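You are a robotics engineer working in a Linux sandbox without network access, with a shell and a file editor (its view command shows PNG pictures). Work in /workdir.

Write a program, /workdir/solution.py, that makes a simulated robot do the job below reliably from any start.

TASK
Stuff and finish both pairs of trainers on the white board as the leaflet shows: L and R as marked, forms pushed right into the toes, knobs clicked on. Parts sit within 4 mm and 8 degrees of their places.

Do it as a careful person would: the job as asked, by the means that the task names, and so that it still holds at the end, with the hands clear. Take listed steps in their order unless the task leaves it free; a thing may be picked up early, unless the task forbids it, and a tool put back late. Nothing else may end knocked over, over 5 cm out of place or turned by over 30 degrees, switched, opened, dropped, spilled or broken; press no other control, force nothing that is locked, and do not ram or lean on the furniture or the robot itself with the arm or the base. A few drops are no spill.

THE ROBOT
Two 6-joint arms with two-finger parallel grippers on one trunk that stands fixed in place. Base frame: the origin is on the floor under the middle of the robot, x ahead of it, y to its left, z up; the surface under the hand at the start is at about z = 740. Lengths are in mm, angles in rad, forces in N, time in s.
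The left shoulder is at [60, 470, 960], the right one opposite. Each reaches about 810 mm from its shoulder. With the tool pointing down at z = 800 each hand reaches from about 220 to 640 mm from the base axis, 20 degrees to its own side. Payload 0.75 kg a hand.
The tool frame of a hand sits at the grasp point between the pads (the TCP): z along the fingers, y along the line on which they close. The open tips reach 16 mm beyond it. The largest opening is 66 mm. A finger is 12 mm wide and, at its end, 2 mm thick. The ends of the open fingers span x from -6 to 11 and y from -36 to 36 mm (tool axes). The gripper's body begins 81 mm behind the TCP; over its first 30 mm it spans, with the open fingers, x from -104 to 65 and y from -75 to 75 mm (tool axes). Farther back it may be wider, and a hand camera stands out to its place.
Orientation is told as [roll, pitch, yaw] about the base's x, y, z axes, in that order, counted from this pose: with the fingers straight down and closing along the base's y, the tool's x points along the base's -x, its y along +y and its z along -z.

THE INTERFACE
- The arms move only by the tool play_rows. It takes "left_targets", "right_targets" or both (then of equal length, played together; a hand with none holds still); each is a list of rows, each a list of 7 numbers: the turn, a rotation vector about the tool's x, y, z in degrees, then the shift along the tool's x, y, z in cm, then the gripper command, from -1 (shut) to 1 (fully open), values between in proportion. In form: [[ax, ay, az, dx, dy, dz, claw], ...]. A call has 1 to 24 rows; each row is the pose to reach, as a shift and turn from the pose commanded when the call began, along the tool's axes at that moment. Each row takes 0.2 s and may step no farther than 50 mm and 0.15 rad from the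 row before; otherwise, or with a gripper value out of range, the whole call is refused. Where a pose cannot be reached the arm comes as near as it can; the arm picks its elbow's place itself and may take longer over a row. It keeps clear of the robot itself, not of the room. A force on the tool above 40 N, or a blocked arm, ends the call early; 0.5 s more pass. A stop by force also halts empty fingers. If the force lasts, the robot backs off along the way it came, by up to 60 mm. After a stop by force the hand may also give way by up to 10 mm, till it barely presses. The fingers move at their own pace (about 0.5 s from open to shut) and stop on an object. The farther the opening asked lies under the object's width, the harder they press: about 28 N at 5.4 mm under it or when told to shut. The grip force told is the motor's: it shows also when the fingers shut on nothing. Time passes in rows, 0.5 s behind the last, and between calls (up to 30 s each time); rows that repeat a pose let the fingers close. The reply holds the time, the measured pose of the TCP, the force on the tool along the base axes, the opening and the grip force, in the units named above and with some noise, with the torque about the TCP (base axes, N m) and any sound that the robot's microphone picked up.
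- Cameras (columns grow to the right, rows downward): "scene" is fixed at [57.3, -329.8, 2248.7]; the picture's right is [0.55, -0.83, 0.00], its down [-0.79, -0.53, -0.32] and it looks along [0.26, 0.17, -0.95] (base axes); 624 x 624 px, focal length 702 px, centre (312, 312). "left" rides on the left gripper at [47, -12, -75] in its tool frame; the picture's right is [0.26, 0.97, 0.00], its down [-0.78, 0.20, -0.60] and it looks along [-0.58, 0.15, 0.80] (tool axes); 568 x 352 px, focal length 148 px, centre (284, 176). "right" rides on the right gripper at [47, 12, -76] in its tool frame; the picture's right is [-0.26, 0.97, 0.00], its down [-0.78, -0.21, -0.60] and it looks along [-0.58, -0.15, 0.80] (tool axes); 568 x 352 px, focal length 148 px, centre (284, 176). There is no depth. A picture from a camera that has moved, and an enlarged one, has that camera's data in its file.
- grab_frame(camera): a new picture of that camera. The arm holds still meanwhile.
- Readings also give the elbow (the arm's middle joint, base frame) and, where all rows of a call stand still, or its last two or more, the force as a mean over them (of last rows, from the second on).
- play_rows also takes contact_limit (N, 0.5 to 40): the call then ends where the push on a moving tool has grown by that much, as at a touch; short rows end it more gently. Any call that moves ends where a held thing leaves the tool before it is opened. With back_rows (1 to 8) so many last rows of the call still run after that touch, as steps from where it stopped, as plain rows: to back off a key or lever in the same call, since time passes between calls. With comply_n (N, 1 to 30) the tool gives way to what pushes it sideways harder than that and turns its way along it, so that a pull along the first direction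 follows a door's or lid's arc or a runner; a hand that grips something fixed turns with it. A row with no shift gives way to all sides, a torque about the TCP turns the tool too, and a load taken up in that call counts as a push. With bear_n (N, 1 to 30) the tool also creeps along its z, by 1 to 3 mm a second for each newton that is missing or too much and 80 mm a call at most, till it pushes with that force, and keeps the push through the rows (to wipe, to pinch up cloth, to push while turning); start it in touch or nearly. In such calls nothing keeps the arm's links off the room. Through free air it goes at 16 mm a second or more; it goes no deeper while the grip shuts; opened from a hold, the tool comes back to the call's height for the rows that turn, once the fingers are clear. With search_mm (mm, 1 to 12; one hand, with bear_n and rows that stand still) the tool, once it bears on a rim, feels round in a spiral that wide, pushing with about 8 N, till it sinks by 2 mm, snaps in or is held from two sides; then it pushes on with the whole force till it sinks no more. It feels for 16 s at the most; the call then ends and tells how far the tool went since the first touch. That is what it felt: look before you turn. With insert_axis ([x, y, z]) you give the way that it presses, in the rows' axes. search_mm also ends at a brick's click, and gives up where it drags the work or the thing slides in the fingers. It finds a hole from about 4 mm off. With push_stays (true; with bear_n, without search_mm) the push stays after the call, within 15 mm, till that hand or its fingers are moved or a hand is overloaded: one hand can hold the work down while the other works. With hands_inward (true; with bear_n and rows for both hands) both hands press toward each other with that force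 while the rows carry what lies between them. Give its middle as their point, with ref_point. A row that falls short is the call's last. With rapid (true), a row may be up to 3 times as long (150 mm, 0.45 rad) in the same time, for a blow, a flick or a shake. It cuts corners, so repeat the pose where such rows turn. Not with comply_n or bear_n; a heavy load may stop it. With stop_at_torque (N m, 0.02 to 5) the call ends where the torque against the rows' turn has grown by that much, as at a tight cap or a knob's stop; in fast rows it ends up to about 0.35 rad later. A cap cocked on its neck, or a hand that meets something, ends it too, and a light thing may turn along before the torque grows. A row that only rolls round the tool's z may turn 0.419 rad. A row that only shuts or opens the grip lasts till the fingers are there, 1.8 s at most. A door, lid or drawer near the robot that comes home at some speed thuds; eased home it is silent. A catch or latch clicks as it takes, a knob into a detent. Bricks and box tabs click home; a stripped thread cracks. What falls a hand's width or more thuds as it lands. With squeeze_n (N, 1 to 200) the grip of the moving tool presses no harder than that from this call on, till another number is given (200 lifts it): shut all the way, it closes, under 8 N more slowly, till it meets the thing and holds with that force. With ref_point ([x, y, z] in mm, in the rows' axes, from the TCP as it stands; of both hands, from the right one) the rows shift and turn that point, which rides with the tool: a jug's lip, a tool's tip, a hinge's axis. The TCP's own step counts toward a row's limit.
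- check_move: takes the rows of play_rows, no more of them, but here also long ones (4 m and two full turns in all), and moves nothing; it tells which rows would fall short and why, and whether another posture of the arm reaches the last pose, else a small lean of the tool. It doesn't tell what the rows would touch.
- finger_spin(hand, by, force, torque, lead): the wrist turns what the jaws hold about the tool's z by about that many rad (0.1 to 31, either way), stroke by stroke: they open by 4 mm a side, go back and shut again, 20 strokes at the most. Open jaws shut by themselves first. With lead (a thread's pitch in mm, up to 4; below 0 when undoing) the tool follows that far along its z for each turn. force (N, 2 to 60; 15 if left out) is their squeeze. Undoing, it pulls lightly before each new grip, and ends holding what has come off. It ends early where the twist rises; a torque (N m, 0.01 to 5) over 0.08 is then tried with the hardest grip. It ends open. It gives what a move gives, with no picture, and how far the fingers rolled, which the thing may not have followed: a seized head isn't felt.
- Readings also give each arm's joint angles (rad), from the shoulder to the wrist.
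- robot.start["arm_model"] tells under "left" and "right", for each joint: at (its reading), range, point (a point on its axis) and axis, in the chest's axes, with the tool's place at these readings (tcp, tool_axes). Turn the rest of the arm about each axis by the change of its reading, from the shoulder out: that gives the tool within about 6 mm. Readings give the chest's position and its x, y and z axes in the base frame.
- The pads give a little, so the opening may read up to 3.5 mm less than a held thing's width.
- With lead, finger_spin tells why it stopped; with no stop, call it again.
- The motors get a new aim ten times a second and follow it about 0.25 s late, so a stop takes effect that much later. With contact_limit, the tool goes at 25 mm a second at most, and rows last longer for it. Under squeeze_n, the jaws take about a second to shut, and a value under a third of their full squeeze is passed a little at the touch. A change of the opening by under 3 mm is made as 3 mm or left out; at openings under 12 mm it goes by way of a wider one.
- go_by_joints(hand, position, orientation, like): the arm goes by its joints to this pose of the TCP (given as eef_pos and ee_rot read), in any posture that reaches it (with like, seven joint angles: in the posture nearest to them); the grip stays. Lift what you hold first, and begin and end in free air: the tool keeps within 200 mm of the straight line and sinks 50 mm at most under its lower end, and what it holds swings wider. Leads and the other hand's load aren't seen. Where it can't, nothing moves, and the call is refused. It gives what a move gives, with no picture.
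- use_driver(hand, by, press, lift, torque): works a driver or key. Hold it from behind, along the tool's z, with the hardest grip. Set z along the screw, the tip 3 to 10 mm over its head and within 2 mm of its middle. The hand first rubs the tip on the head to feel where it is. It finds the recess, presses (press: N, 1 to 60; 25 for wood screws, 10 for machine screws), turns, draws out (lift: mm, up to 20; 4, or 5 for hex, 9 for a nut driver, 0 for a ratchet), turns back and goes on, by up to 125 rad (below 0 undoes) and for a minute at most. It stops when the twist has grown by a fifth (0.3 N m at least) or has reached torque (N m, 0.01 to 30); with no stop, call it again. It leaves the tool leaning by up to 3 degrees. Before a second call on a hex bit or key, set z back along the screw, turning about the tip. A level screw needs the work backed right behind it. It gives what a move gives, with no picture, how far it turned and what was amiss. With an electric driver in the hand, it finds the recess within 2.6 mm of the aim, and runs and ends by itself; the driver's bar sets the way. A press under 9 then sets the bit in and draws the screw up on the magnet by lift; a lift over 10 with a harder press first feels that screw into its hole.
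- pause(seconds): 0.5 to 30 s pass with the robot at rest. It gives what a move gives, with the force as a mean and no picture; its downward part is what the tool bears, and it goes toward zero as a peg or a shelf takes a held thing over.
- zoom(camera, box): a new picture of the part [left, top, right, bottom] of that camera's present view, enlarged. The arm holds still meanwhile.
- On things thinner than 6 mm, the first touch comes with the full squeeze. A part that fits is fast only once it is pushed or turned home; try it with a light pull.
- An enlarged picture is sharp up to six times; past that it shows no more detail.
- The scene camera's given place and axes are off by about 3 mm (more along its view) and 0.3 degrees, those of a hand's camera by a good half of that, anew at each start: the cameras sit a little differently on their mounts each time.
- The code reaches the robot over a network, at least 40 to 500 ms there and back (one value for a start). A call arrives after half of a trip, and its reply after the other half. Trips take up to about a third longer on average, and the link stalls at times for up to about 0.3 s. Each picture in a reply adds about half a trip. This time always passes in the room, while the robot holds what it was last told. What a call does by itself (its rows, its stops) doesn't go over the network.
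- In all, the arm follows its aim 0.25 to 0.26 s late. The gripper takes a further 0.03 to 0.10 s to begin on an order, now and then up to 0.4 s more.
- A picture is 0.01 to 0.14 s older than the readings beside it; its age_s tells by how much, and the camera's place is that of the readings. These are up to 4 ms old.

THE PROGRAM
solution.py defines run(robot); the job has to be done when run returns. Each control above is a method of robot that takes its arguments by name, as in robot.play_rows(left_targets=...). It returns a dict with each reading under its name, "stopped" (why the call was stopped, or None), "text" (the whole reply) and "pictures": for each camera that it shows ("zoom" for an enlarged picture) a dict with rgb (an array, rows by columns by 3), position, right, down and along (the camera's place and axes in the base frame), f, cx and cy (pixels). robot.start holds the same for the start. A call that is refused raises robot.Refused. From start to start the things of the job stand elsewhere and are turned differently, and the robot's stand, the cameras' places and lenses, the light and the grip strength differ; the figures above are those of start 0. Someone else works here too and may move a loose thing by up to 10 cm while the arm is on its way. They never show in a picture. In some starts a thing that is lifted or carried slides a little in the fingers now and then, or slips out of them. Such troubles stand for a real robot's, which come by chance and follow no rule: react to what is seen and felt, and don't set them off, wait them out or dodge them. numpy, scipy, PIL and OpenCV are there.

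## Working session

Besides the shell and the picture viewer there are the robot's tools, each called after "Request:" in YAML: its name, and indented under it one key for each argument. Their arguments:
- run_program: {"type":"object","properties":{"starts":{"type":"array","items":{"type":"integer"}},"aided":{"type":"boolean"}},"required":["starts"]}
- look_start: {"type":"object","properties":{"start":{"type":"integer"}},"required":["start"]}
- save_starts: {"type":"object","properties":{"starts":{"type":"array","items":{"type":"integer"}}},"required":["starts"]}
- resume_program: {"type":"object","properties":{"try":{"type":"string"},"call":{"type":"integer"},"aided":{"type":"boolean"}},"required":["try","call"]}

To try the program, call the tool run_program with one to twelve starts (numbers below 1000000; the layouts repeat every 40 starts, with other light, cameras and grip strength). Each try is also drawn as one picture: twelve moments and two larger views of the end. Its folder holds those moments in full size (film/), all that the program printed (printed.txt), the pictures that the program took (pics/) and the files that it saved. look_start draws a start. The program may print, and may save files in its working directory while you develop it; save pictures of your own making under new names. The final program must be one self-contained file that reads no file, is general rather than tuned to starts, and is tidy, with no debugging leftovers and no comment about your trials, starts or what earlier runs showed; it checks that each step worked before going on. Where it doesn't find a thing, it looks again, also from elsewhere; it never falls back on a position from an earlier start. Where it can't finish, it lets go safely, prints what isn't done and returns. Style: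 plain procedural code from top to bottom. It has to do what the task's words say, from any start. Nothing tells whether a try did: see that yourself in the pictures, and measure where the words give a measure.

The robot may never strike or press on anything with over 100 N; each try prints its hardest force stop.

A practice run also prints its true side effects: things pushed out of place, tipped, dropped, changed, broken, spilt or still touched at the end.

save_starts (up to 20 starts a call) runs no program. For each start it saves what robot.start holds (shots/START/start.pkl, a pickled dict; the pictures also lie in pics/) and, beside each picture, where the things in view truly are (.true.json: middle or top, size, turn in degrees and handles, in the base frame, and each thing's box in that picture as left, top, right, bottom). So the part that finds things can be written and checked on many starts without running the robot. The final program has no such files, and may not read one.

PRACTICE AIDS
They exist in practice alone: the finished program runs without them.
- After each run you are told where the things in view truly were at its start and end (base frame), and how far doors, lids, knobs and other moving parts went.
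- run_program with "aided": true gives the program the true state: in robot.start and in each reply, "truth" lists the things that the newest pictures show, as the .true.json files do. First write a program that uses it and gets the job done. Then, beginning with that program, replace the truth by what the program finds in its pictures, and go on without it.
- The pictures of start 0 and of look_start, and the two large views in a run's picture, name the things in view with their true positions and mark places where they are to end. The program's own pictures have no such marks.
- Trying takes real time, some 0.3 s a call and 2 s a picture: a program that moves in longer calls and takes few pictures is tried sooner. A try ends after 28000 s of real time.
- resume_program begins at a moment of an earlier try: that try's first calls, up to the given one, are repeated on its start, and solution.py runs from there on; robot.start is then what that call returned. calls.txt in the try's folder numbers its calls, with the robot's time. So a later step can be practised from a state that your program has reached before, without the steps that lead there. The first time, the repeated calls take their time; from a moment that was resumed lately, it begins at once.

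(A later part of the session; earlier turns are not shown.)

```bash
cd /workdir; cat src/4_things.py src/5_room.py
```

```text
# ---------------------------------------------------------------- the things
# Each kind has a solid (points on its surface) and a model that gives its edges for a view.

POST = np.array([41.4, 0, 77.6])
DISC = pose(ry(0.23), (79.6, 0, 53.9))
LABEL = np.array([-14.2, 0, 71.5])
LACES = (((16, 24, 63.2), (15.9, 14.4, 66.8), (13.8, 1.8, 68.9), (9.3, -14.7, 69.1), (6, -27, 63.9)),
         ((5.9, 27, 63.9), (4.1, 15.7, 68.6), (-0.3, -3.7, 70), (-2.6, -15.3, 69.4), (-4.1, -27, 64.3)),
         ((36.5, 11, 65.2), (30.8, 24.6, 62.4), (25.4, 29.2, 61.2), (14.7, 31.6, 61.4), (4.9, 31.6, 64.2)))
KNOB_ON = 68.0
CARD_IN_STAND = 5.0


def block(low, high, step=2.0):
    return grid(*[np.linspace(a, b, int((b - a) / step) + 2) for a, b in zip(low, high)])


def drum(radius, height, centre=(0, 0, 0), hole=0.0):
    r, a, z = grid(np.linspace(hole, radius, 8), np.arange(48) * np.pi / 24, (0, height)).T
    return np.c_[r * np.cos(a), r * np.sin(a), z] + centre


def shoe_solid():
    stations = [-105, -100, -90, -75, -55, -30, -10, 20, 45, 77, 97, 107, 111]
    x, u = grid(np.arange(-105, 111.1, 2), np.linspace(-1, 1, 41)).T
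    y = u * np.interp(x, stations, [2, 15, 27, 35, 37.5, 35, 33.5, 38, 40, 35, 24, 14, 2])
    z = np.interp(x, stations, [40, 70, 81, 77, 65, 64, 72, 68, 63, 54, 46, 38, 30]) * (1 - 0.4 * u ** 12)
    collar = (x < -18) & (np.minimum((x + 45) / 44, 0) ** 2 + (y / 30) ** 2 < 1)
    return np.vstack([np.c_[x, y, np.where(collar, 19, z)], np.c_[x, y, 0 * z],
                      block((-111, -7, 90), (-96, 7, 94)), drum(10.3, 15.6, POST - [0, 0, 15.6])])


def form_solid():
    stations = [-51, -40, -25, -10, 5, 20, 32, 42, 48, 51]
    x, a = grid(np.r_[np.arange(-51, 44, 2.5), 44:51.1], np.linspace(0, np.pi, 41)).T
    w = np.interp(x, stations, [17.6, 20.9, 25.2, 27.4, 27.5, 25.9, 22.8, 17.4, 10, 1.5])
    h = np.interp(x, stations, [31, 33, 31.5, 28.8, 24.7, 20, 15, 10, 7, 6.5])
    return np.vstack([np.c_[x, (w - 1) * np.sign(np.cos(a)) * abs(np.cos(a)) ** 0.5, 6.3 + (h - 6.3) * np.sin(a) ** 3],
                      np.c_[x, w * np.cos(a), 0 * x], np.c_[x, w * np.sign(np.cos(a)), 0 * x + 5]])


SOLID = {"shoe": shoe_solid(), "form": form_solid(), "knob": np.vstack([drum(13.3, 9.8), drum(12, 11.4)]),
         "ring": drum(13.2, 14, hole=7), "card": block((-1.5, -25, 0), (1.5, 25, 75)),
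         "stand": np.vstack([block((-18, -32, 0), (18, 32, 4)), block((-7, -30, 4), (7, 30, 19))])}


def outline(view, T, points, sign=1, channel=LIGHT):
    """The edges where a convex solid ends in a view."""
    uv = pixels(view, apply(T, points))[0].astype(np.float32)
    ring = cv2.convexHull(uv, returnPoints=False)[::-sign, 0]
    ring = np.r_[ring, ring[0]]
    along = np.r_[0, np.cumsum(norm(np.diff(uv[ring], axis=0)))]
    return chain(resample(points[ring], along, np.linspace(0, along[-1], 65)), 1e3, channel)


def unhidden(view, T, edges, solid):
    """The edges that a convex part of the same thing does not cover."""
    hull = cv2.convexHull(pixels(view, apply(T, solid))[0].astype(np.float32))
    return edges[[cv2.pointPolygonTest(hull, tuple(uv), False) < 0 for uv in pixels(view, apply(T, edges[:, :3]))[0]]]


def lace_edges():
    """Both sides of the light laces and of the cord around the tongue."""
    middle = np.vstack([chain(np.array(lace) * [1, side, 1], 9) for lace in LACES for side in (1, -1)])
    across = np.c_[0.6 * np.cross([0, 0, 1], middle[:, 3:6]), np.zeros((len(middle), 4))]
    return np.vstack([middle + across, (middle - across) * [1, 1, 1, -1, -1, -1, 1]])


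SHOE_MARKS = np.vstack([lace_edges(), polygon(rectangle(*LABEL[:2], 3.25, 6), LABEL[2], 2, -1, BLUE)])


def shoe_edges(shoe, view, T):
    aside = {"L": -1.6, "R": 1.6}.get(shoe.side, 0)
    marks = np.vstack([moved(shift(y=aside) @ DISC, circle(np.zeros(3), 10.1, 32, -1)), SHOE_MARKS])
    if shoe.knob:
        knob = SOLID["knob"] + [POST[0], 0, KNOB_ON]
        return np.vstack([unhidden(view, T, marks, 1.15 * knob - 0.15 * POST), outline(view, T, knob, -1)[::2]])
    return np.vstack([unhidden(view, T, marks, drum(12, 16, POST - [0, 0, 16])),
                      circle(POST, 5.86, 24, -1, RED), circle(POST, 2.3, 8, 1, RED)])


def edges_of(thing, view, T):
    if thing.kind == "shoe":
        return shoe_edges(thing, view, T)
    if thing.kind == "knob":
        top = circle([0, 0, 11.3], 12.0, 48, -1)
        near = top[:, :2] @ apply(inv(T), view.place[:3, 3])[:2] > 0
        return top if fineness(view, T[:3, 3]) < 4 else np.vstack([outline(view, T, SOLID["knob"], -1), top[near]])
    if thing.kind == "card":
        edges = outline(view, T, grid((-1.5, 1.5), (-25, 25), (0, 75)), -1, WARM)
        return edges[edges[:, 2] > 17]
    if thing.colour == "orange":
        edges = outline(view, T, SOLID["ring"], -1, WARM)
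        return np.vstack([edges[edges[:, 2] > 13], circle([0, 0, 14], 4.8, 16, 1, WARM)])
    return outline(view, T, SOLID[thing.kind])


def new_thing(kind, T, colour=None):
    return SimpleNamespace(kind=kind, pose=T, colour=colour, side=None, knob=False, placed=False)


def known(kind, colour=None, side=None):
    return [t for t in S.things if t.kind == kind and colour in (None, t.colour) and side in (None, t.side)]


def lacking(kind, colour=None):
    """Whether there is one more such thing than is known."""
    fitted = {"form": len(S.stuffed), "knob": sum(shoe.knob for shoe in known("shoe"))}.get(kind, 0)
    return len(known(kind, colour)) + fitted < (1 if colour else {"ring": 2, "card": 1}.get(kind, 4))


def add_thing(view, thing):
    S.things.append(thing)
    hide(view, solid_of(thing))


def forget(thing):
    S.things = [other for other in S.things if other is not thing]


def name_of(thing):
    return " ".join(word for word in (thing.colour, thing.side, thing.kind) if word)


def solid_of(thing):
    """The thing's surface in the base frame."""
    parts = [SOLID[thing.kind]] + [SOLID["knob"] + [POST[0], 0, KNOB_ON]] * thing.knob
    return apply(thing.pose, np.vstack(parts))


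# ---------------------------------------------------------------- finding things

def fineness(view, p):
    """Pixels to a mm at a point."""
    return view.f / max(pixels(view, p)[1], 20)


def search(view, thing, radius, turn):
    """The thing's best rough pose within a radius and a turn of the pose that it is taken to have."""
    step = max(radius / 6, 1.0)
    steps = np.arange(-radius, radius + 0.1, step)
    slides = shift(*grid(steps, steps).T)
    pivot = apply(thing.pose, POST * (thing.kind == "shoe"))
    blur, found = int(np.clip(0.7 * step * fineness(view, pivot), 1.5, 8)), []
    for yaw in np.linspace(-turn, turn, 2 * int(turn / (0.05 if thing.kind == "shoe" else 0.1)) + 1):
        T = nudge(np.r_[0, 0, yaw, 0, 0, 0], pivot) @ thing.pose
        rating = rate(view, edges_of(thing, view, T), slides @ T, blur)
        found.append((rating.max(), slides[rating.argmax()] @ T))
    return max(found, key=lambda f: f[0])[1]


def refine(views, thing, T, tilt=0.001, rise=0.1, slide=5.0):
    """Fit the thing's edges from a rough pose."""
    pivot = apply(T, POST * (thing.kind == "shoe"))
    first = np.clip(3.5 * fineness(views[0], pivot), 4, 16)
    turn = 1e-4 if thing.kind in ("knob", "ring") else 0.1
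    return align(views, lambda view, T: edges_of(thing, view, T), T, [tilt, tilt, turn, slide, slide, rise],
                 np.round(np.geomspace(first, max(2, first / 3.5), 5)), pivot)


def fits(fit):
    return fit.share > 0.55 and fit.met >= 22


def locate(view, thing, radius):
    """Correct a thing's pose from a view. Only a shoe's marks tell whether it is tilted or rides on a rim."""
    shoe = thing.kind == "shoe"
    rough = search(view, thing, radius, 0.02 * radius * (thing.kind not in ("knob", "ring")))
    fit = refine([view], thing, rough, *((0.05, 4) if shoe else (0.004, 0.3)))
    if fits(fit):
        level = flat(*fit.pose[:2, 3], heading(fit.pose), ground(fit.pose[:3, 3]) if shoe else thing.pose[2, 3])
        thing.pose = fit.pose if shoe and not sits_level(fit.pose) else refine([view], thing, level, 1e-4, 0.01).pose
    return fits(fit)


def sits_level(T):
    return T[2, 2] > np.cos(1.5 * DEG) and abs(T[2, 3] - ground(T[:3, 3])) < 2.2


def colours_at(view, points):
    uv, depth = pixels(view, points)
    u, v = np.clip(uv, 0, view.size - 1).round().astype(int).T
    return view.rgb[v, u][in_view(view, uv, depth)]


def shades(rgb, table):
    """How much each pixel has of the colours that tell the things apart, from 0 to 1."""
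    r, g, b = np.moveaxis(rgb / table + 0.03, -1, 0)
    warm, reddish = (r - b) / (r + b), (r - g) / (r + g)
    levels = dict(black=-1.25 * np.log(np.maximum(r, b)) * (g < 1.5 * r), orange=np.minimum(warm - 0.2, reddish - 0.14) / 0.08 * (r > 0.5),
                  yellow=np.minimum(warm - 0.2, 0.17 - reddish) / 0.08 * (r > 0.4), red=(reddish - 0.1) / 0.25,
                  blue=((b - g) / (b + g) - 0.08) / 0.15, white=0.4 + 0.6 * np.log(np.minimum(g, b)))
    return {name: np.clip(level, 0, 1) for name, level in levels.items()}


def table_colour(view):
    points = apply(S.board, grid(np.arange(-225, 120, 10), np.arange(-560, 561, 10), [0]))
    rgb = colours_at(view, points[(abs(points - S.board[:3, 3])[:, :2] > [135, 210]).any(1)])
    grey = rgb[np.ptp(rgb, axis=1) < 0.3 * rgb.max(1)]
    return np.percentile(grey, 70, axis=0) if len(grey) else np.full(3, 128.0)


def round_mean(level, inner, outer):
    r = norm(grid(np.arange(-outer, outer + 1), np.arange(-outer, outer + 1))).reshape(2 * outer + 1, -1)
    ring = ((r >= inner) & (r <= outer)).astype(np.float32)
    return cv2.filter2D(level.astype(np.float32), -1, ring / ring.sum())


def seeds(view, table, height, colour, inside, outside, least):
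    """Places on the table where a ring of a colour at some height stands out from the ring around it, best first."""
    rgb, valid, points = from_above(view, S.board @ shift(30, 0, height), (270, 620), 1.0)
    level = shades(rgb, table)[colour] * valid
    score = round_mean(level, *inside) - round_mean(level, *outside)
    peaks = (score > least) & (score == cv2.dilate(score, np.ones((25, 25)))) & valid
    kept = []
    for p in points[peaks][np.argsort(-score[peaks])]:
        if len(kept) < 12 and all(norm(p - other) > 18 for other in kept):
            kept.append(p)
    return kept


def ground(p):
    """The height on which a small thing would lie at a place."""
    x, y, _ = apply(inv(S.board), p)
    in_bay = np.hypot(max(abs(x) - 68, 0), min(abs(y - np.array(BAY_Y)))) < 42
    return TABLE + (0 if abs(x) > 128 or abs(y) > 202 else BAY_FLOOR if in_bay else BOARD_TOP)


def on_ground(view, seed, height):
    """Slide a seed along its ray to that height over the ground, and give the ground there."""
    eye = view.place[:3, 3]
    z = ground(eye + (seed - eye) * (eye[2] - TABLE - BAY_FLOOR - height) / (eye[2] - seed[2]))
    return *(eye + (seed - eye) * (eye[2] - z - height) / (eye[2] - seed[2]))[:2], z


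def share_of(view, table, colour, points):
    rgb = colours_at(view, points)
    return shades(rgb, table)[colour].mean() if len(rgb) else 0.0


def read_side(view, T):
    """The letter on a shoe's disc, or None if it is not clear."""
    scores = {}
    for side, aside in (("L", -1.6), ("R", 1.6)):
        rgb, _, _ = from_above(view, T @ shift(y=aside) @ DISC, (8, 8), 0.25)
        drawing = np.ones((53, 53), np.float32)
        for i, xy in enumerate(GLYPH[side]):
            cv2.fillPoly(drawing, [np.round(26 - 1.32 * xy[:, ::-1]).astype(np.int32)], i)
        drawing = cv2.GaussianBlur(drawing, (0, 0), 2)[:, 4:-4]
        scores[side] = cv2.matchTemplate(np.ascontiguousarray(rgb[..., 1]), drawing, cv2.TM_CCOEFF_NORMED).max()
    return max(scores, key=scores.get) if abs(scores["L"] - scores["R"]) > 0.15 else None


def find_shoes(view, table):
    for seed in seeds(view, table, POST[2], "red", (3, 5), (7, 9), 0.3):
        x, y, z = on_ground(view, seed, POST[2])
        poses = flat(x, y, np.arange(90) * np.pi / 45, z) @ shift(-POST[0])
        marks = [share_of(view, table, "white", apply(T @ DISC, drum(9, 0)[-96::4]))
                 + share_of(view, table, "blue", apply(T, LABEL + block((-2, -4, 0), (2, 4, 0)))) for T in poses]
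        shoe = new_thing("shoe", poses[np.argmax(marks)])
        fit = refine([view], shoe, search(view, shoe, 3, 0.1), 0.01, 1)
        if fit.share > 0.6 and fit.met > 35:
            vamp = apply(fit.pose, grid((58, 64, 70), (-18, -14, 14, 18), [54]))
            shoe.colour = "orange" if share_of(view, table, "orange", vamp) > 0.6 else "black"
            shoe.side = read_side(view, fit.pose)
            shoe.pose = refine([view], shoe, fit.pose, 0.01, 1).pose
            if shoe.side and not known("shoe", shoe.colour, shoe.side):
                add_thing(view, shoe)


# kind, colour, height of the spot, rings inside and outside, least contrast, search radius and turn
SPOTS = (("card", "yellow", 50, (0, 8), (40, 42), 0.1, 30, np.pi / 2),
         ("form", "black", 15, (0, 22), (58, 60), 0.3, 24, np.pi),
         ("ring", "orange", 8, (6, 11), (22, 24), 0.4, 8, 0),
         ("ring", "black", 8, (6, 11), (22, 24), 0.2, 8, 0),
         ("knob", "white", 11.5, (0, 10), (14, 16), 0.06, 4, 0))


def looks_right(view, table, thing, fit, colour):
    """Whether a fitted thing shows its edges and its colour."""
    points = SOLID[thing.kind] * [0.8, 0.8, 1]
    top = apply(fit.pose, points[points[:, 2] > 0.7 * points[:, 2].max() - 15 * (thing.kind == "form")])
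    share = share_of(view, table, colour, top)
    return fits(fit) and share > (0.3 if colour in ("white", "black") else 0.5)


def find_loose(view):
    """Add the things that are lacking and show in a view."""
    table = table_colour(view)
    for thing in S.things:
        hide(view, solid_of(thing))
    if lacking("shoe"):
        find_shoes(view, table)
    for points in fixtures():
        hide(view, points)
    for kind, colour, height, inside, outside, least, radius, turn in SPOTS:
        own_colour = colour if kind == "ring" else None
        for seed in seeds(view, table, height, colour, inside, outside, least) if lacking(kind, own_colour) else []:
            if not lacking(kind, own_colour) or not in_view(view, *pixels(view, seed)):
                continue
            x, y, z = on_ground(view, seed, height)
            thing = new_thing(kind, flat(x, y, 0, z + CARD_IN_STAND * (kind == "card")), own_colour)
            fit = refine([view], thing, search(view, thing, radius, turn))
            if kind == "form":
                thing.pose = fit.pose @ pose(rz(np.pi))
                fit = max(fit, refine([view], thing, search(view, thing, 12, 0.2)), key=lambda f: f.met)
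            if looks_right(view, table, thing, fit, colour):
                thing.pose = fit.pose
                add_thing(view, thing)
                if kind == "card":
                    add_thing(view, new_thing("stand", shift(z=-CARD_IN_STAND) @ fit.pose))


def fixtures():
    """The leaflet, the slot and the bays' colour patches, which are not to be taken for loose things."""
    return [apply(S.board, points) for points in (
        np.vstack([grid([135], (-320, 320), [0]), grid((260, 360), (-320, 320), (0, 290))]),
        grid((110, 128), (-32, 32), (16, 32)), *[grid((-60, -8), (y - 16, y + 16), [FLOOR]) for y in BAY_Y])]


# ---------------------------------------------------------------- keeping clear
# The room is a map of heights. Widened by each radius, it tells how far a point is from everything.

CELL, MAP_CORNER, MAP_SHAPE = 2.5, np.array([-100.0, -900.0]), (440, 720)
RADII = np.array([0, 2.5, 5, 7.5, 10, 15, 20], np.float32)
SLOT, SLOT_TOP, PEG_TOP = 119.0, 31.0, 36.0
PEGS = {"black": (-110.0, 100.0), "orange": (-110.0, -100.0)}


def shell(low, high, step=10.0):
    points = block(low, high, step)
    return points[((points == low) | (points == high)).any(1)]


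def hand_shape(hand, opening):
    """Points on the fingers, their rail, the two cameras and the wrist, in the tool frame."""
    fingers = [(x, side * (opening / 2 + y), 16 - s) for s in range(0, 90, 6) for side in (-1, 1)
               for x in np.linspace(max(-3 - 0.47 * s, -28), min(7 + 0.38 * s, 33), 2 + s // 12)
               for y in (0, min(2 + 0.45 * s, 32))]
    y = 12 * SIDE[hand]
    return np.vstack([fingers, shell((-25, -80, -99), (28, 80, -73)), shell((-112, -25, -138), (-55, 25, -95)),
                      shell((38, y - 12, -95), (65, y + 12, -70)), shell((-35, -35, -220), (22, 35, -99), 14)])


def bare_room():
    """The heights of the table, the board, the leaflet, the benches beside and the robot's stand."""
    cells = MAP_CORNER + CELL * grid(*map(np.arange, MAP_SHAPE))
    x, y = (apply(inv(S.board), np.c_[cells, np.zeros(len(cells))])[:, :2]).T
    from_base = np.hypot(cells[:, 0] - 60, abs(cells[:, 1]) - 470)
    layers = [BOARD_TOP * ((abs(x) < 129) & (abs(y) < 203)), SLOT_TOP * ((abs(x - SLOT) < 8) & (abs(y) < 31)),
              PEG_TOP * (np.hypot(x - PEGS["black"][0], abs(y) - PEGS["black"][1]) < 5),
              np.clip(2.1 * (x - 135), 0, 290) * (abs(y) < 320), 100 * (abs(y) > 680), 600 * (x > 400),
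              (PLATE[1] - TABLE) * (cells[:, 0] < PLATE[0]), 120 * (from_base < 110), 230 * (from_base < 70)]
    return TABLE + np.max(layers, axis=0).reshape(MAP_SHAPE).astype(np.float32)


def cells_of(points):
    i = np.clip(((points[..., :2] - MAP_CORNER) / CELL + 0.5).astype(int), 0, np.array(MAP_SHAPE) - 1)
    return i[..., 0], i[..., 1]


def room_without(*left_out, floor=0.0):
    """The widened height maps with all things but some, and nothing lower than floor over the table."""
    heights = np.maximum(S.room, np.float32(TABLE + floor))
    for thing in S.things:
        if all(thing is not other for other in left_out):
            points = solid_of(thing)
            np.maximum.at(heights, cells_of(points), points[:, 2].astype(np.float32))
    discs = [cv2.getStructuringElement(cv2.MORPH_ELLIPSE, (int(2 * r / CELL) + 1,) * 2) for r in RADII]
    return np.stack([cv2.dilate(heights, disc) for disc in discs], -1)


def clearance(room, poses, points, lift=0.0):
    """How far the points stay from everything at each pose, up to the largest radius."""
    placed = apply_each(poses, points).astype(np.float32)
    over = (placed[..., 2] + np.float32(lift))[..., None] - room[cells_of(placed)]
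    return np.minimum(over, RADII).max(-1).min(-1)


def hand_clearance(room, hand, poses, opening):
    """The hand's clearance; the fingertips may come right down to what they reach for."""
    points = hand_shape(hand, opening)
    return clearance(room, poses, points, np.clip(0.2 * (points[:, 2] + 24), 0, 8))


# ---------------------------------------------------------------- routes through free air

def raised_path(hand, start, end, rise, turn):
    """Up by rise, across and down. With a turn the hand keeps its tilt, else the wrist's joints turn evenly."""
    u = np.linspace(-0.25, 1.25, 73)
    t, up = np.clip(u, 0, 1), np.clip(3 - 4 * abs(u - 0.5), 0, 1)
    even = start + t[:, None] * (end - start)
    poses = forward(hand, even)
    w = wrist(hand, poses)
    longest = max(norm(w).max(), 590)
    w[:, 2] += rise * up
    w *= np.minimum(1, longest / norm(w))[:, None]
    R = poses[:, :3, :3]
    if turn is not None:
        R = rz(turn * t) @ R[0]
        R = Rotation.from_rotvec(t[:, None] * rotvec(poses[-1] @ pose(R[-1].T))).as_matrix() @ R
    path = inverse(hand, pose(R, shoulder(hand) + w + HAND * R[..., 2]))
    return path if turn is not None else np.c_[path[:, :3], even[:, 3:]]


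def route(hand, start, end, room, opening, cargo=None, level=False):
    """The lowest clear way between two postures as rows of joint angles, slower near things; or None."""
    turns = [None]
    if level:
        short = heading(forward(hand, end) @ inv(forward(hand, start)))
        turns = [short, short - 2 * np.pi * np.sign(short)]
    for rise in (0, 25, 55, 90, 130, 190):
        for turn in turns:
            path = raised_path(hand, start, end, rise, turn)
            if not allowed(path).all() and allowed(start) or abs(np.diff(path, axis=0)).max() > 0.45:
                continue
            poses = true_tool(hand, path)
            gaps = hand_clearance(room, hand, poses, opening)
            if cargo is not None:
                gaps = np.minimum(gaps, clearance(room, poses, cargo))
            if gaps[12:-12].min() < 10 or gaps[:12].min() < min(gaps[0], 10) - 3 or gaps[-12:].min() < min(gaps[-1], 10) - 3:
                continue
            pace = np.max([apart(poses[1:], poses[:-1]) / np.clip(2.2 * gaps[1:], 16, 44),
                           norm(rotvec(inv(poses[:-1]) @ poses[1:])) / 0.13, abs(np.diff(path, axis=0)).max(1) / 0.25], 0)
            along = np.r_[0, np.cumsum(pace + 1e-6)]
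            return resample(path, along, np.linspace(0, along[-1], int(along[-1]) + 2)[1:])
    return None
```

```bash
cd /workdir; cat src/6_plan.py src/7_go.py
```

```text
# ---------------------------------------------------------------- grips
# A grip is the hand's pose in the frame of the thing.

HOVER = 55.0


def pinch(x, z, toward, lean):
    """Fingers closing level about an upright axis at x, with their lowest corner at height z."""
    s = np.sin(lean)
    return flat(x, 0, toward, z) @ shift(10 * s, 0, 5 * abs(s)) @ tool((0, 0, 0), 0.0, lean) @ inv(TIP)


def grip_set(poses, costs, widths, opening, parting=None, finishing=None):
    """Grips with their costs, the widths that the fingers may read, and their opening before and after.

    Only the first few (finishing) can bring the thing to its goal.
    """
    return SimpleNamespace(poses=poses, costs=costs, widths=widths, opening=opening, parting=parting or opening,
                           finishing=finishing or len(poses))


def grips_of(thing):
    if thing.kind == "form":
        lean, roll = grid((40, 47, 54), (0, 180)).T
        from_behind = tool((6.5, 0, 8), 0.0, lean * DEG, roll * DEG) @ inv(TIP)
        upright = pinch(4, 4, *grid((0, 180), (0, 20)).T * DEG)
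        costs = np.r_[(lean - 40) / 14 + roll / 180, np.full(len(upright), 0.2)]
        return grip_set(np.r_[from_behind, upright], costs, (49, 59), 66, finishing=len(from_behind))
    if thing.kind == "card":
        face, lean, skew = grid((0, 180), (25, 35, 44, 50, 55, 60), (0, -4, 4, -8, 8, -13, 13, -18, 18)).T * DEG
        poses = pose(rz(face) @ ry(-lean) @ rx(skew) @ DOWN, (0, 0, 70)) @ shift(-2, 0, 25 * abs(np.sin(skew)) - 12)
        return grip_set(poses, (lean - 0.7) ** 2 + 15 * skew ** 2, (43, 52), 66)
    toward, lean = grid(np.arange(0, 360, 15), (-35, -20, 0, 12, 24, 30, 35, 40, 46, 54)).T * DEG
    costs = 2 * (lean - 0.2) ** 2
    if thing.kind == "ring":
        return grip_set(pinch(0, 8, toward, lean), costs, (22.5, 28.5), 35, 30)
    if thing.kind == "knob":
        return grip_set(pinch(0, 1.5, toward, lean), costs, (22.5, 28.5), 35)
    if thing.knob:
        return grip_set(pinch(POST[0], KNOB_ON + 1.5, toward, lean), costs, (22.5, 28.5), 35)
    return grip_set(pinch(POST[0], 68, toward, lean), costs, (16, 22.5), 33)


# ---------------------------------------------------------------- places
# A place is the path of a thing's poses from free air to where it is let go, and what using it costs.

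def place(path, cost=0.0):
    return SimpleNamespace(path=np.array(path), cost=cost)


def from_over(T, cost=0.0, height=HOVER):
    return place([shift(z=height) @ T, T], cost)


def bay_pose(bay):
    return S.board @ flat(3.3, BAY_Y[bay], 0.0, BAY_FLOOR)


def form_places(shoe):
    """Nose down into the collar, then forward under the tongue; rolled if the arm needs that to reach."""
    x, z, pitch = np.array([(-68, 125, 45), (-68, 92, 45), (-58, 78, 45), (-45, 72, 40), (-35, 70, 35), (-15, 70, 35)]).T
    return [place(shoe.pose @ shift(x, -14 * roll, z + 12 * abs(roll)) @ pose(rx(roll) @ ry(pitch * DEG)), 8 * abs(roll))
            for roll in np.array([0, -7, 7]) * DEG]


def knob_places(shoe):
    return [from_over(shoe.pose @ flat(POST[0], 0, yaw, KNOB_ON), height=30) for yaw in np.arange(24) * np.pi / 12]


def ring_places(colour):
    """Down the peg, or only part of the way where the hand has no room."""
    return [from_over(S.board @ flat(*PEGS[colour], yaw, z), (z - 18) / 10, 54 - z)
            for z, yaw in grid((18, 26, 31), np.arange(24) * np.pi / 12)]


def card_places():
    """Into the slot; where the arm falls short of that, tipped so that one corner goes in first."""
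    places = []
    for face, side, tip, back in grid((0, 180), (-1, 1), (0, 7, 13, 18, 21, 24, 27), (0, 2, 3.5)):
        depth = 6 if tip or back else 12
        turn = rz(side * back * DEG * (tip > 10)) @ rx(side * tip * DEG) @ ry(-back * DEG)
        T = S.board @ shift(SLOT, -24.5 * side, SLOT_TOP - depth) @ pose(turn) @ shift(y=25 * side - 0.5 * side * (tip == 0))
        places.append(from_over(T @ pose(rz(face * DEG)), (tip / 13) ** 3 + 0.4 * back, depth + 14))
    return places


def resting_places(thing, room, goal):
    """Free places where a thing can be set down to be taken anew, none of them its goal."""
    if thing.kind == "card":
        return []
    turns = np.arange(0, 360, 30) if thing.kind in ("shoe", "form") else [0]
    spots = [(*spot, 0) for spot in grid((-203, -185, -167, -130, -90, -45, 10, 65, 120), np.arange(-550, 551, 50), turns)]
    if thing.kind == "shoe":
        spots += list(grid([3.3], BAY_Y, (0, 180), [BAY_FLOOR]))
        spots += list(grid((-35, 0, 35), BAY_Y, (60, 90, 120, -60, -90, -120), [BOARD_TOP]))
    x, y, yaw, z = np.array(spots).T
    on_board = flat(x, y, yaw * DEG, z)
    poses, points = S.board @ on_board, SOLID[thing.kind][::11]
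    footprint = apply_each(on_board, points)
    free = room[cells_of(apply_each(poses, points))][..., 4].max(1) < TABLE + 1 + BOARD_TOP * (z > 0)
    free &= (footprint[..., 0].min(1) > -232) & (abs(footprint[..., 1]).max(1) < 590)
    free &= (apart(poses, goal) > 20) | (abs(wrap(heading(poses) - heading(goal))) > 0.5)
    return [from_over(T, apart(T, thing.pose) / 600 + 0.5 * (T[2, 3] > TABLE + 12)) for T in poses[free]]


# ---------------------------------------------------------------- planning

REGRIP = 3.0


def strain(hand, paths):
    """What it costs an arm to follow paths (along the first axis): more near its limits, endless beyond them."""
    q = joints_for(hand, paths)
    slack = np.minimum(q - LOW - [0, 0, 0.06, 0, 0.08, 0], HIGH - q - [0.04, 0.008, 0.04, 0.04, 0.04, 0.04]).min(0)
    cost = np.sum([1, 3, 3, 1, 2, 1] * np.clip(1 - slack / [0.1, 0.16, 0.4, 0.2, 0.25, 0.2], 0, 1) ** 2, -1)
    return np.where((slack > 0).all(-1) & (np.ptp(q, axis=0) < 1.2).all(-1), cost, np.inf)


def crowding(gap):
    return np.where(gap < -0.1, np.inf, np.clip(10 - gap, 0, 10) ** 2 / 20 + 8 * (gap < 2.4))


def cheapest_legs(costs, ends):
    """The cheapest way from place 0 to a place with a finite end cost, as its cost and up to four (from, to, hold)."""
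    to_go, steps = ends, []
    for _ in range(4):
        onward = costs + to_go[:, None]
        through = costs + onward.min(0) + REGRIP
        hold, better = through.argmin(1), through.min(1) < to_go
        steps.append((better, hold, onward.argmin(0)[hold]))
        to_go = np.minimum(to_go, through.min(1))
    legs, here = [], 0
    for better, hold, to in steps[::-1]:
        if better[here]:
            legs.append((here, to[here], hold[here]))
            here = to[here]
    return to_go[0], legs


def plan(thing, goals, host=None):
    """The first leg of the best way to get a thing to one of its goals, or None.

    A hold is a hand with a grip. The host is the thing that it goes into, which the fingers may come close to.
    """
    grips, room = grips_of(thing), room_without(thing)
    inner_room = room if host is None else room_without(thing, host)
    hands = np.repeat(list(SIDE), len(grips.costs))
    held, cargo = np.tile(grips.poses, (2, 1, 1)), SOLID[thing.kind][::7]
    places, costs, checked = [], [], set()

    def add(more):
        for spot in more:
            paths = spot.path[:, None] @ grips.poses
            places.append(spot)
            costs.append(np.concatenate([strain(hand, paths) + (grips.costs + spot.cost) / 2 for hand in SIDE]))

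    def check(i):
        checked.add(i)
        around, opening = (inner_room, grips.parting) if 0 < i <= len(goals) else (room, grips.opening)
        for hand in SIDE:
            k = np.flatnonzero(np.isfinite(costs[i]) & (hands == hand))
            gaps = hand_clearance(around, hand, places[i].path[1:, None] @ held[k], opening)
            costs[i][k] += crowding(gaps.min(0))

    def way(a, b, k):
        ends = [joints_for(hands[k], places[i].path[0] @ held[k]) for i in (a, b)]
        return route(hands[k], *ends, room, grips.widths[1], apply(inv(held[k]), cargo), thing.kind == "shoe")

    def best():
        for _ in range(300):
            ends = np.array([spot.cost / 2 if 0 < i <= len(goals) else np.inf for i, spot in enumerate(places)])
            cost, legs = cheapest_legs(np.array(costs), ends)
            fresh = {i for leg in legs for i in leg[:2]} - checked
            for i in fresh:
                check(i)
            if not fresh:
                blocked = [leg for leg in legs if way(*leg) is None]
                if not blocked:
                    return cost, legs
                costs[blocked[0][1]][blocked[0][2]] = np.inf
        return np.inf, []

    add([from_over(thing.pose), *goals])
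    for cost in costs[1:]:
        cost.reshape(2, -1)[:, grips.finishing:] = np.inf
    cost, legs = best()
    if cost > 2 * REGRIP:
        add(resting_places(thing, room, goals[0].path[-1]))
        cost, legs = best()
    if not legs:
        return None
    _, to, k = legs[0]
    return SimpleNamespace(thing=thing, cost=cost, hand=str(hands[k]), grip=held[k], grips=grips, path=places[to].path,
                           origin=thing.pose, last=len(legs) == 1, legs=[(str(hands[k]), k % len(grips.costs), places[b].path[-1]) for a, b, k in legs])


# Paths of the shut fingertips in a shoe: x, y toward the little toe, z and forward lean in degrees.
# A stroke presses on the form and drags it. The push goes in behind it and lifts the tongue as it follows;
# off the middle, it steers the nose away from the big toe's corner.
STROKES = [((-55, 0, 125, lean), (-62, 0, 58, lean), (-62, 0, 41, lean), (-31, 0, 45, lean), (-35, 0, 64, lean + 5),
            (-58, -5, 40, lean), (-50, -5, 36, lean + 3), (-27, -5, 36, 20)) for lean in (10, 1)]
PUSH = ((-44, 0, 90, 20), (-44, 0, 60, 20), (-44, -3, 41, 20), (-27, -5, 39, 20), (-30, -3, 39, 20), (-30, -2, 23, 18),
        (-21.5, -3, 22.3, 22), (-18, -4, 27.5, 26), (-14, -5, 33, 30), (-9.5, -5, 38.6, 34), (-4.3, -4, 44, 38),
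        (-11, -2, 44, 37), (-3.5, -1, 42.5, 38), (-11, -1, 44, 37), (-35, 0, 48, 22))


def finger_path(side, steps, aside, yaw):
    """The hand's poses in a shoe for a path of the fingertips, leaning aside and turned about the collar."""
    x, y, z, lean = np.array(steps, float).T
    turned = shift(x - 12, y if side == "L" else -y, 56) @ pose(rz(yaw) @ rx(aside)) @ shift(12, 0, (z - 56) / np.cos(aside))
    return turned @ tool((0, 0, 0), 0.0, lean * DEG, np.pi) @ inv(TIP)


def plan_fingers(shoe, choices):
    """The cost, the hand and its poses in the shoe that best follow one of the paths."""
    ways = grid(range(len(choices)), np.arange(-24, 25, 6) * DEG, np.arange(-21, 22, 7) * DEG)
    paths = np.stack([finger_path(shoe.side, choices[int(i)], aside, yaw) for i, aside, yaw in ways], 1)
    room, found = room_without(shoe), []
    for hand in SIDE:
        costs = strain(hand, shoe.pose @ paths) + ways[:, 0] + 20 * ways[:, 1] ** 2 + 15 * ways[:, 2] ** 2
        k = np.flatnonzero(np.isfinite(costs))
        costs[k] += crowding(hand_clearance(room, hand, shoe.pose @ paths[:, k], 0).min(0))
        found.append((costs.min(), hand, paths[:, costs.argmin()], ways[costs.argmin()] / [1, DEG, DEG]))
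    return min(found, key=lambda f: f[0])


def stuffing_cost(shoe, T):
    """What it would cost the arms to stuff a shoe that stood at pose T; endless if the fingers must lean far aside."""
    now, shoe.pose = shoe.pose, T
    fingers = plan_fingers(shoe, STROKES)[0] + plan_fingers(shoe, [PUSH])[0]
    legs = [plan(form, form_places(shoe), shoe) for form in known("form") if fingers < 4]
    shoe.pose = now
    return fingers + min([leg.cost for leg in legs if leg is not None], default=np.inf)


def work_places(shoe):
    """Free places beside the board, the toe against its edge, for a shoe that cannot be stuffed in its bay."""
    x, side = grid((-60, -20, 20, 60), (-1, 1)).T
    poses, body = S.board @ flat(x, 313 * side, -side * np.pi / 2, 0), SOLID["shoe"][::11]
    free = room_without(shoe)[cells_of(apply_each(poses, body[body[:, 0] < 95]))][..., 4].max(1) < TABLE + 1
    return [from_over(T, stuffing_cost(shoe, T)) for T in poses[free]]


# ---------------------------------------------------------------- going about

def park_angles(hand):
    return inverse(hand, tool([130, -720 * SIDE[hand], 1020], -1.3 * SIDE[hand]))


def travel(hand, end):
    """Go to a posture by a clear route. An empty hand keeps above all that might lie on the table."""
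    arm, leg = S.arm[hand], S.arm[hand].leg
    if leg is None:
        path = route(hand, arm.q, end, room_without(floor=100), 66)
    else:
        path = route(hand, arm.q, end, room_without(leg.thing), leg.grips.widths[1],
                     apply(inv(leg.grip), SOLID[leg.thing.kind][::7]), leg.thing.kind == "shoe")
    if path is None:
        raise Trouble("the %s hand has no clear way" % hand)
    follow(hand, path)
    if arm.lost:
        jump(hand, end)


def park(*hands):
    for hand in hands:
        if abs(S.arm[hand].q - park_angles(hand)).max() > 0.1:
            travel(hand, park_angles(hand))


def reach(hand, T, opening=None):
    """Bring a hand to a pose in free air, with the other one out of the way. The fingers widen only there."""
    arm = S.arm[hand]
    park(*SIDE.keys() - {hand})
    if opening is not None:
        arm.claw = min(arm.claw, opening / 33 - 1)
    travel(hand, joints_for(hand, T))
    if opening is not None and arm.claw < opening / 33 - 1:
        set_claw(hand, opening)


def calibrate(hand):
    """Learn the arm's errors by looking at the empty board from several postures."""
    arm, middle = S.arm[hand], apply(S.board, [-30, -40 * SIDE[hand], TOP])
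    way, room = bearing(hand, middle), room_without(floor=100)
    for aside, lean, roll in np.array([(0, 35, 0), (55, 35, -10), (0, 12, 70), (-55, 35, 10), (-35, 45, -50), (30, 45, 70),
                                       (0, 15, -30), (-30, 25, 0), (30, 25, 0), (0, 20, 30), (-70, 25, 0), (70, 25, 0)]) * DEG:
        T = tool(middle, way + aside, lean, roll) @ shift(z=-165 / np.cos(lean) ** 0.7)
        T = shift(*-max(norm(wrist(hand, T)) - 580, 0) * np.array([np.cos(way), np.sin(way), 0])) @ T
        if len(arm.sightings) < 7 and np.isfinite(strain(hand, T[None])) and hand_clearance(room, hand, T, 66) >= 15:
            reach(hand, T)
            view = look(hand, box_corners(S.board, (-130, -205, 0), (130, 205, 20)))
            sight_board(hand, view, (0.14, 0.07, 0.04, 0.03, 0)[min(len(arm.sightings), 4)])
    if len(arm.sightings) < 4:
        raise Trouble("the %s camera does not find the board" % hand)


# ---------------------------------------------------------------- keeping track of things

def all_found():
    return not any(lacking(kind) for kind in ("shoe", "form", "knob", "ring", "card"))


def lose(thing):
    """Give up the known place of a loose thing, and of the stand that it is in."""
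    for stand in known("stand"):
        if thing.kind == "card" and apart(stand.pose, thing.pose) < 12:
            forget(stand)
    if not thing.knob:
        forget(thing)


def look_from_above(spot):
    """A view of the table around a spot from whichever hand gets there best, or None."""
    poses = flat(*spot[:2], np.arange(24) * np.pi / 12) @ tool((-130, 0, 230), 0.0, -10 * DEG)
    room = room_without(floor=100)
    costs = np.array([strain(hand, poses[None]) + crowding(hand_clearance(room, hand, poses, 66) - 10) for hand in SIDE])
    if not np.isfinite(costs.min()):
        return None
    side, k = np.unravel_index(costs.argmin(), costs.shape)
    reach(list(SIDE)[side], poses[k], 66)
    return look(list(SIDE)[side], box_corners(flat(*spot[:2]), (-120, -120, 0), (120, 120, 40)))


def survey():
    """Find what is lacking: in the scene camera's view, then from above, beginning where that view is hidden."""
    park(*SIDE)
    view = look_over_table()
    for thing in [t for t in S.things if t.kind != "stand" and not t.placed]:
        fit = refine([view], thing, thing.pose)
        if fit.shown > 30 and fit.share < 0.35:
            lose(thing)
    find_loose(view)
    spots = apply(S.board, grid((-170, -30, 90), np.arange(-520, 521, 130), [0]))
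    seen = [in_view(view, *pixels(view, spot + block((-60, -60, 5), (60, 60, 5), 15))).mean() for spot in spots]
    for spot in spots[np.argsort(seen + 0.003 * spots[:, 0])]:
        view = None if all_found() else look_from_above(spot)
        if view is not None:
            find_loose(view)


def sight(hand, thing, radius=7):
    """Measure a thing anew with the hand's camera. Tells whether it was there."""
    region = box_corners(thing.pose, (-10, -25, 55), (85, 25, 75)) if thing.kind == "shoe" else solid_of(thing)
    view = look(hand, np.vstack([region + 15, region - 15]))
    leg = S.arm[hand].leg
    if leg is not None:
        hide(view, apply(where(hand) @ inv(leg.grip), SOLID[leg.thing.kind] * 1.05))
    return locate(view, thing, radius) or locate(view, thing, 18)


def confirm(hand, thing):
    if not sight(hand, thing):
        lose(thing)
        raise Trouble("the %s is not where it was" % name_of(thing))


# ---------------------------------------------------------------- picking up and setting down

def go_over(leg):
    """Hover over the thing and check where it is."""
    reach(leg.hand, shift(z=HOVER) @ leg.thing.pose @ leg.grip, leg.grips.opening)
    confirm(leg.hand, leg.thing)


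def check_hold(leg):
    if not leg.grips.widths[0] < S.arm[leg.hand].width < leg.grips.widths[1]:
        raise Trouble("the %s is not held" % name_of(leg.thing))


def come_down(hand, T):
    glide(hand, shift(z=12) @ T)
    settle(hand, shift(z=12) @ T)
    glide(hand, T, step=5)


def take(leg, lift=HOVER):
    """Grip the thing that the hand hovers over and lift it."""
    hand, thing, arm = leg.hand, leg.thing, S.arm[leg.hand]
    T = thing.pose @ leg.grip
    come_down(hand, T)
    settle(hand, T, 1.5, 2)
    miss = (inv(T) @ where(hand))[:3, 3]
    if norm(miss) > 5:
        raise Trouble("something keeps the hand from the %s" % name_of(thing))
    leg.grip, leg.origin, arm.leg = leg.grip @ shift(miss[0], 0, miss[2]), thing.pose, leg
    set_claw(hand, 0)
    check_hold(leg)
    arm.load = float(thing.kind == "shoe")
    glide(hand, shift(z=min(lift, 20)) @ T, step=6)
    glide(hand, shift(z=lift) @ T)
    check_hold(leg)


def fetch(leg):
    """Pick the thing up and carry it to the start of its path."""
    take(leg)
    reach(leg.hand, leg.path[0] @ leg.grip)
    check_hold(leg)


def let_go(leg, T, away):
    """Open the fingers on the thing at pose T and withdraw to where it would have the pose away."""
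    arm = S.arm[leg.hand]
    set_claw(leg.hand, leg.grips.parting)
    leg.thing.pose, arm.leg, arm.load = T, None, 0.0
    glide(leg.hand, away @ leg.grip, step=9)


def set_down(leg, T):
    come_down(leg.hand, T @ leg.grip)
    S.arm[leg.hand].load = 0.0
    settle(leg.hand, T @ leg.grip, 1.0)
    check_hold(leg)
    let_go(leg, T, shift(z=HOVER) @ T)


def advance(leg):
    """Do one leg. Tells whether the thing now hangs over its goal."""
    if leg is None:
        raise Trouble("no grip and no way are free")
    go_over(leg)
    fetch(leg)
    if not leg.last:
        set_down(leg, leg.path[-1])
    return leg.last


def seek(leg, entry, end):
    """Lower the held thing from before an opening into it, trying around where it snags. Gives the hand's pose there."""
    hand, angle = leg.hand, np.arange(19) * 2.4
    for aside in shift(*(1.5 * np.sqrt(np.arange(19)) * [np.cos(angle), np.sin(angle)])):
        glide(hand, aside @ entry @ leg.grip, step=8)
        settle(hand, aside @ entry @ leg.grip, 0.9)
        T = aside @ end @ leg.grip
        glide(hand, shift(z=-1.5) @ T, step=3)
        check_hold(leg)
        if where(hand)[2, 3] < T[2, 3] + 3:
            return T
    raise Trouble("the %s does not go in" % name_of(leg.thing))


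def recover():
    """Put back what is held, clear the hands and look again."""
    for hand, arm in S.arm.items():
        leg = arm.leg
        if leg is not None:
            try:
                check_hold(leg)
                reach(hand, shift(z=HOVER) @ leg.origin @ leg.grip)
                set_down(leg, leg.origin)
            except Trouble:
                arm.leg, arm.load = None, 0.0
                lose(leg.thing)
                set_claw(hand, leg.grips.opening)
    survey()
```

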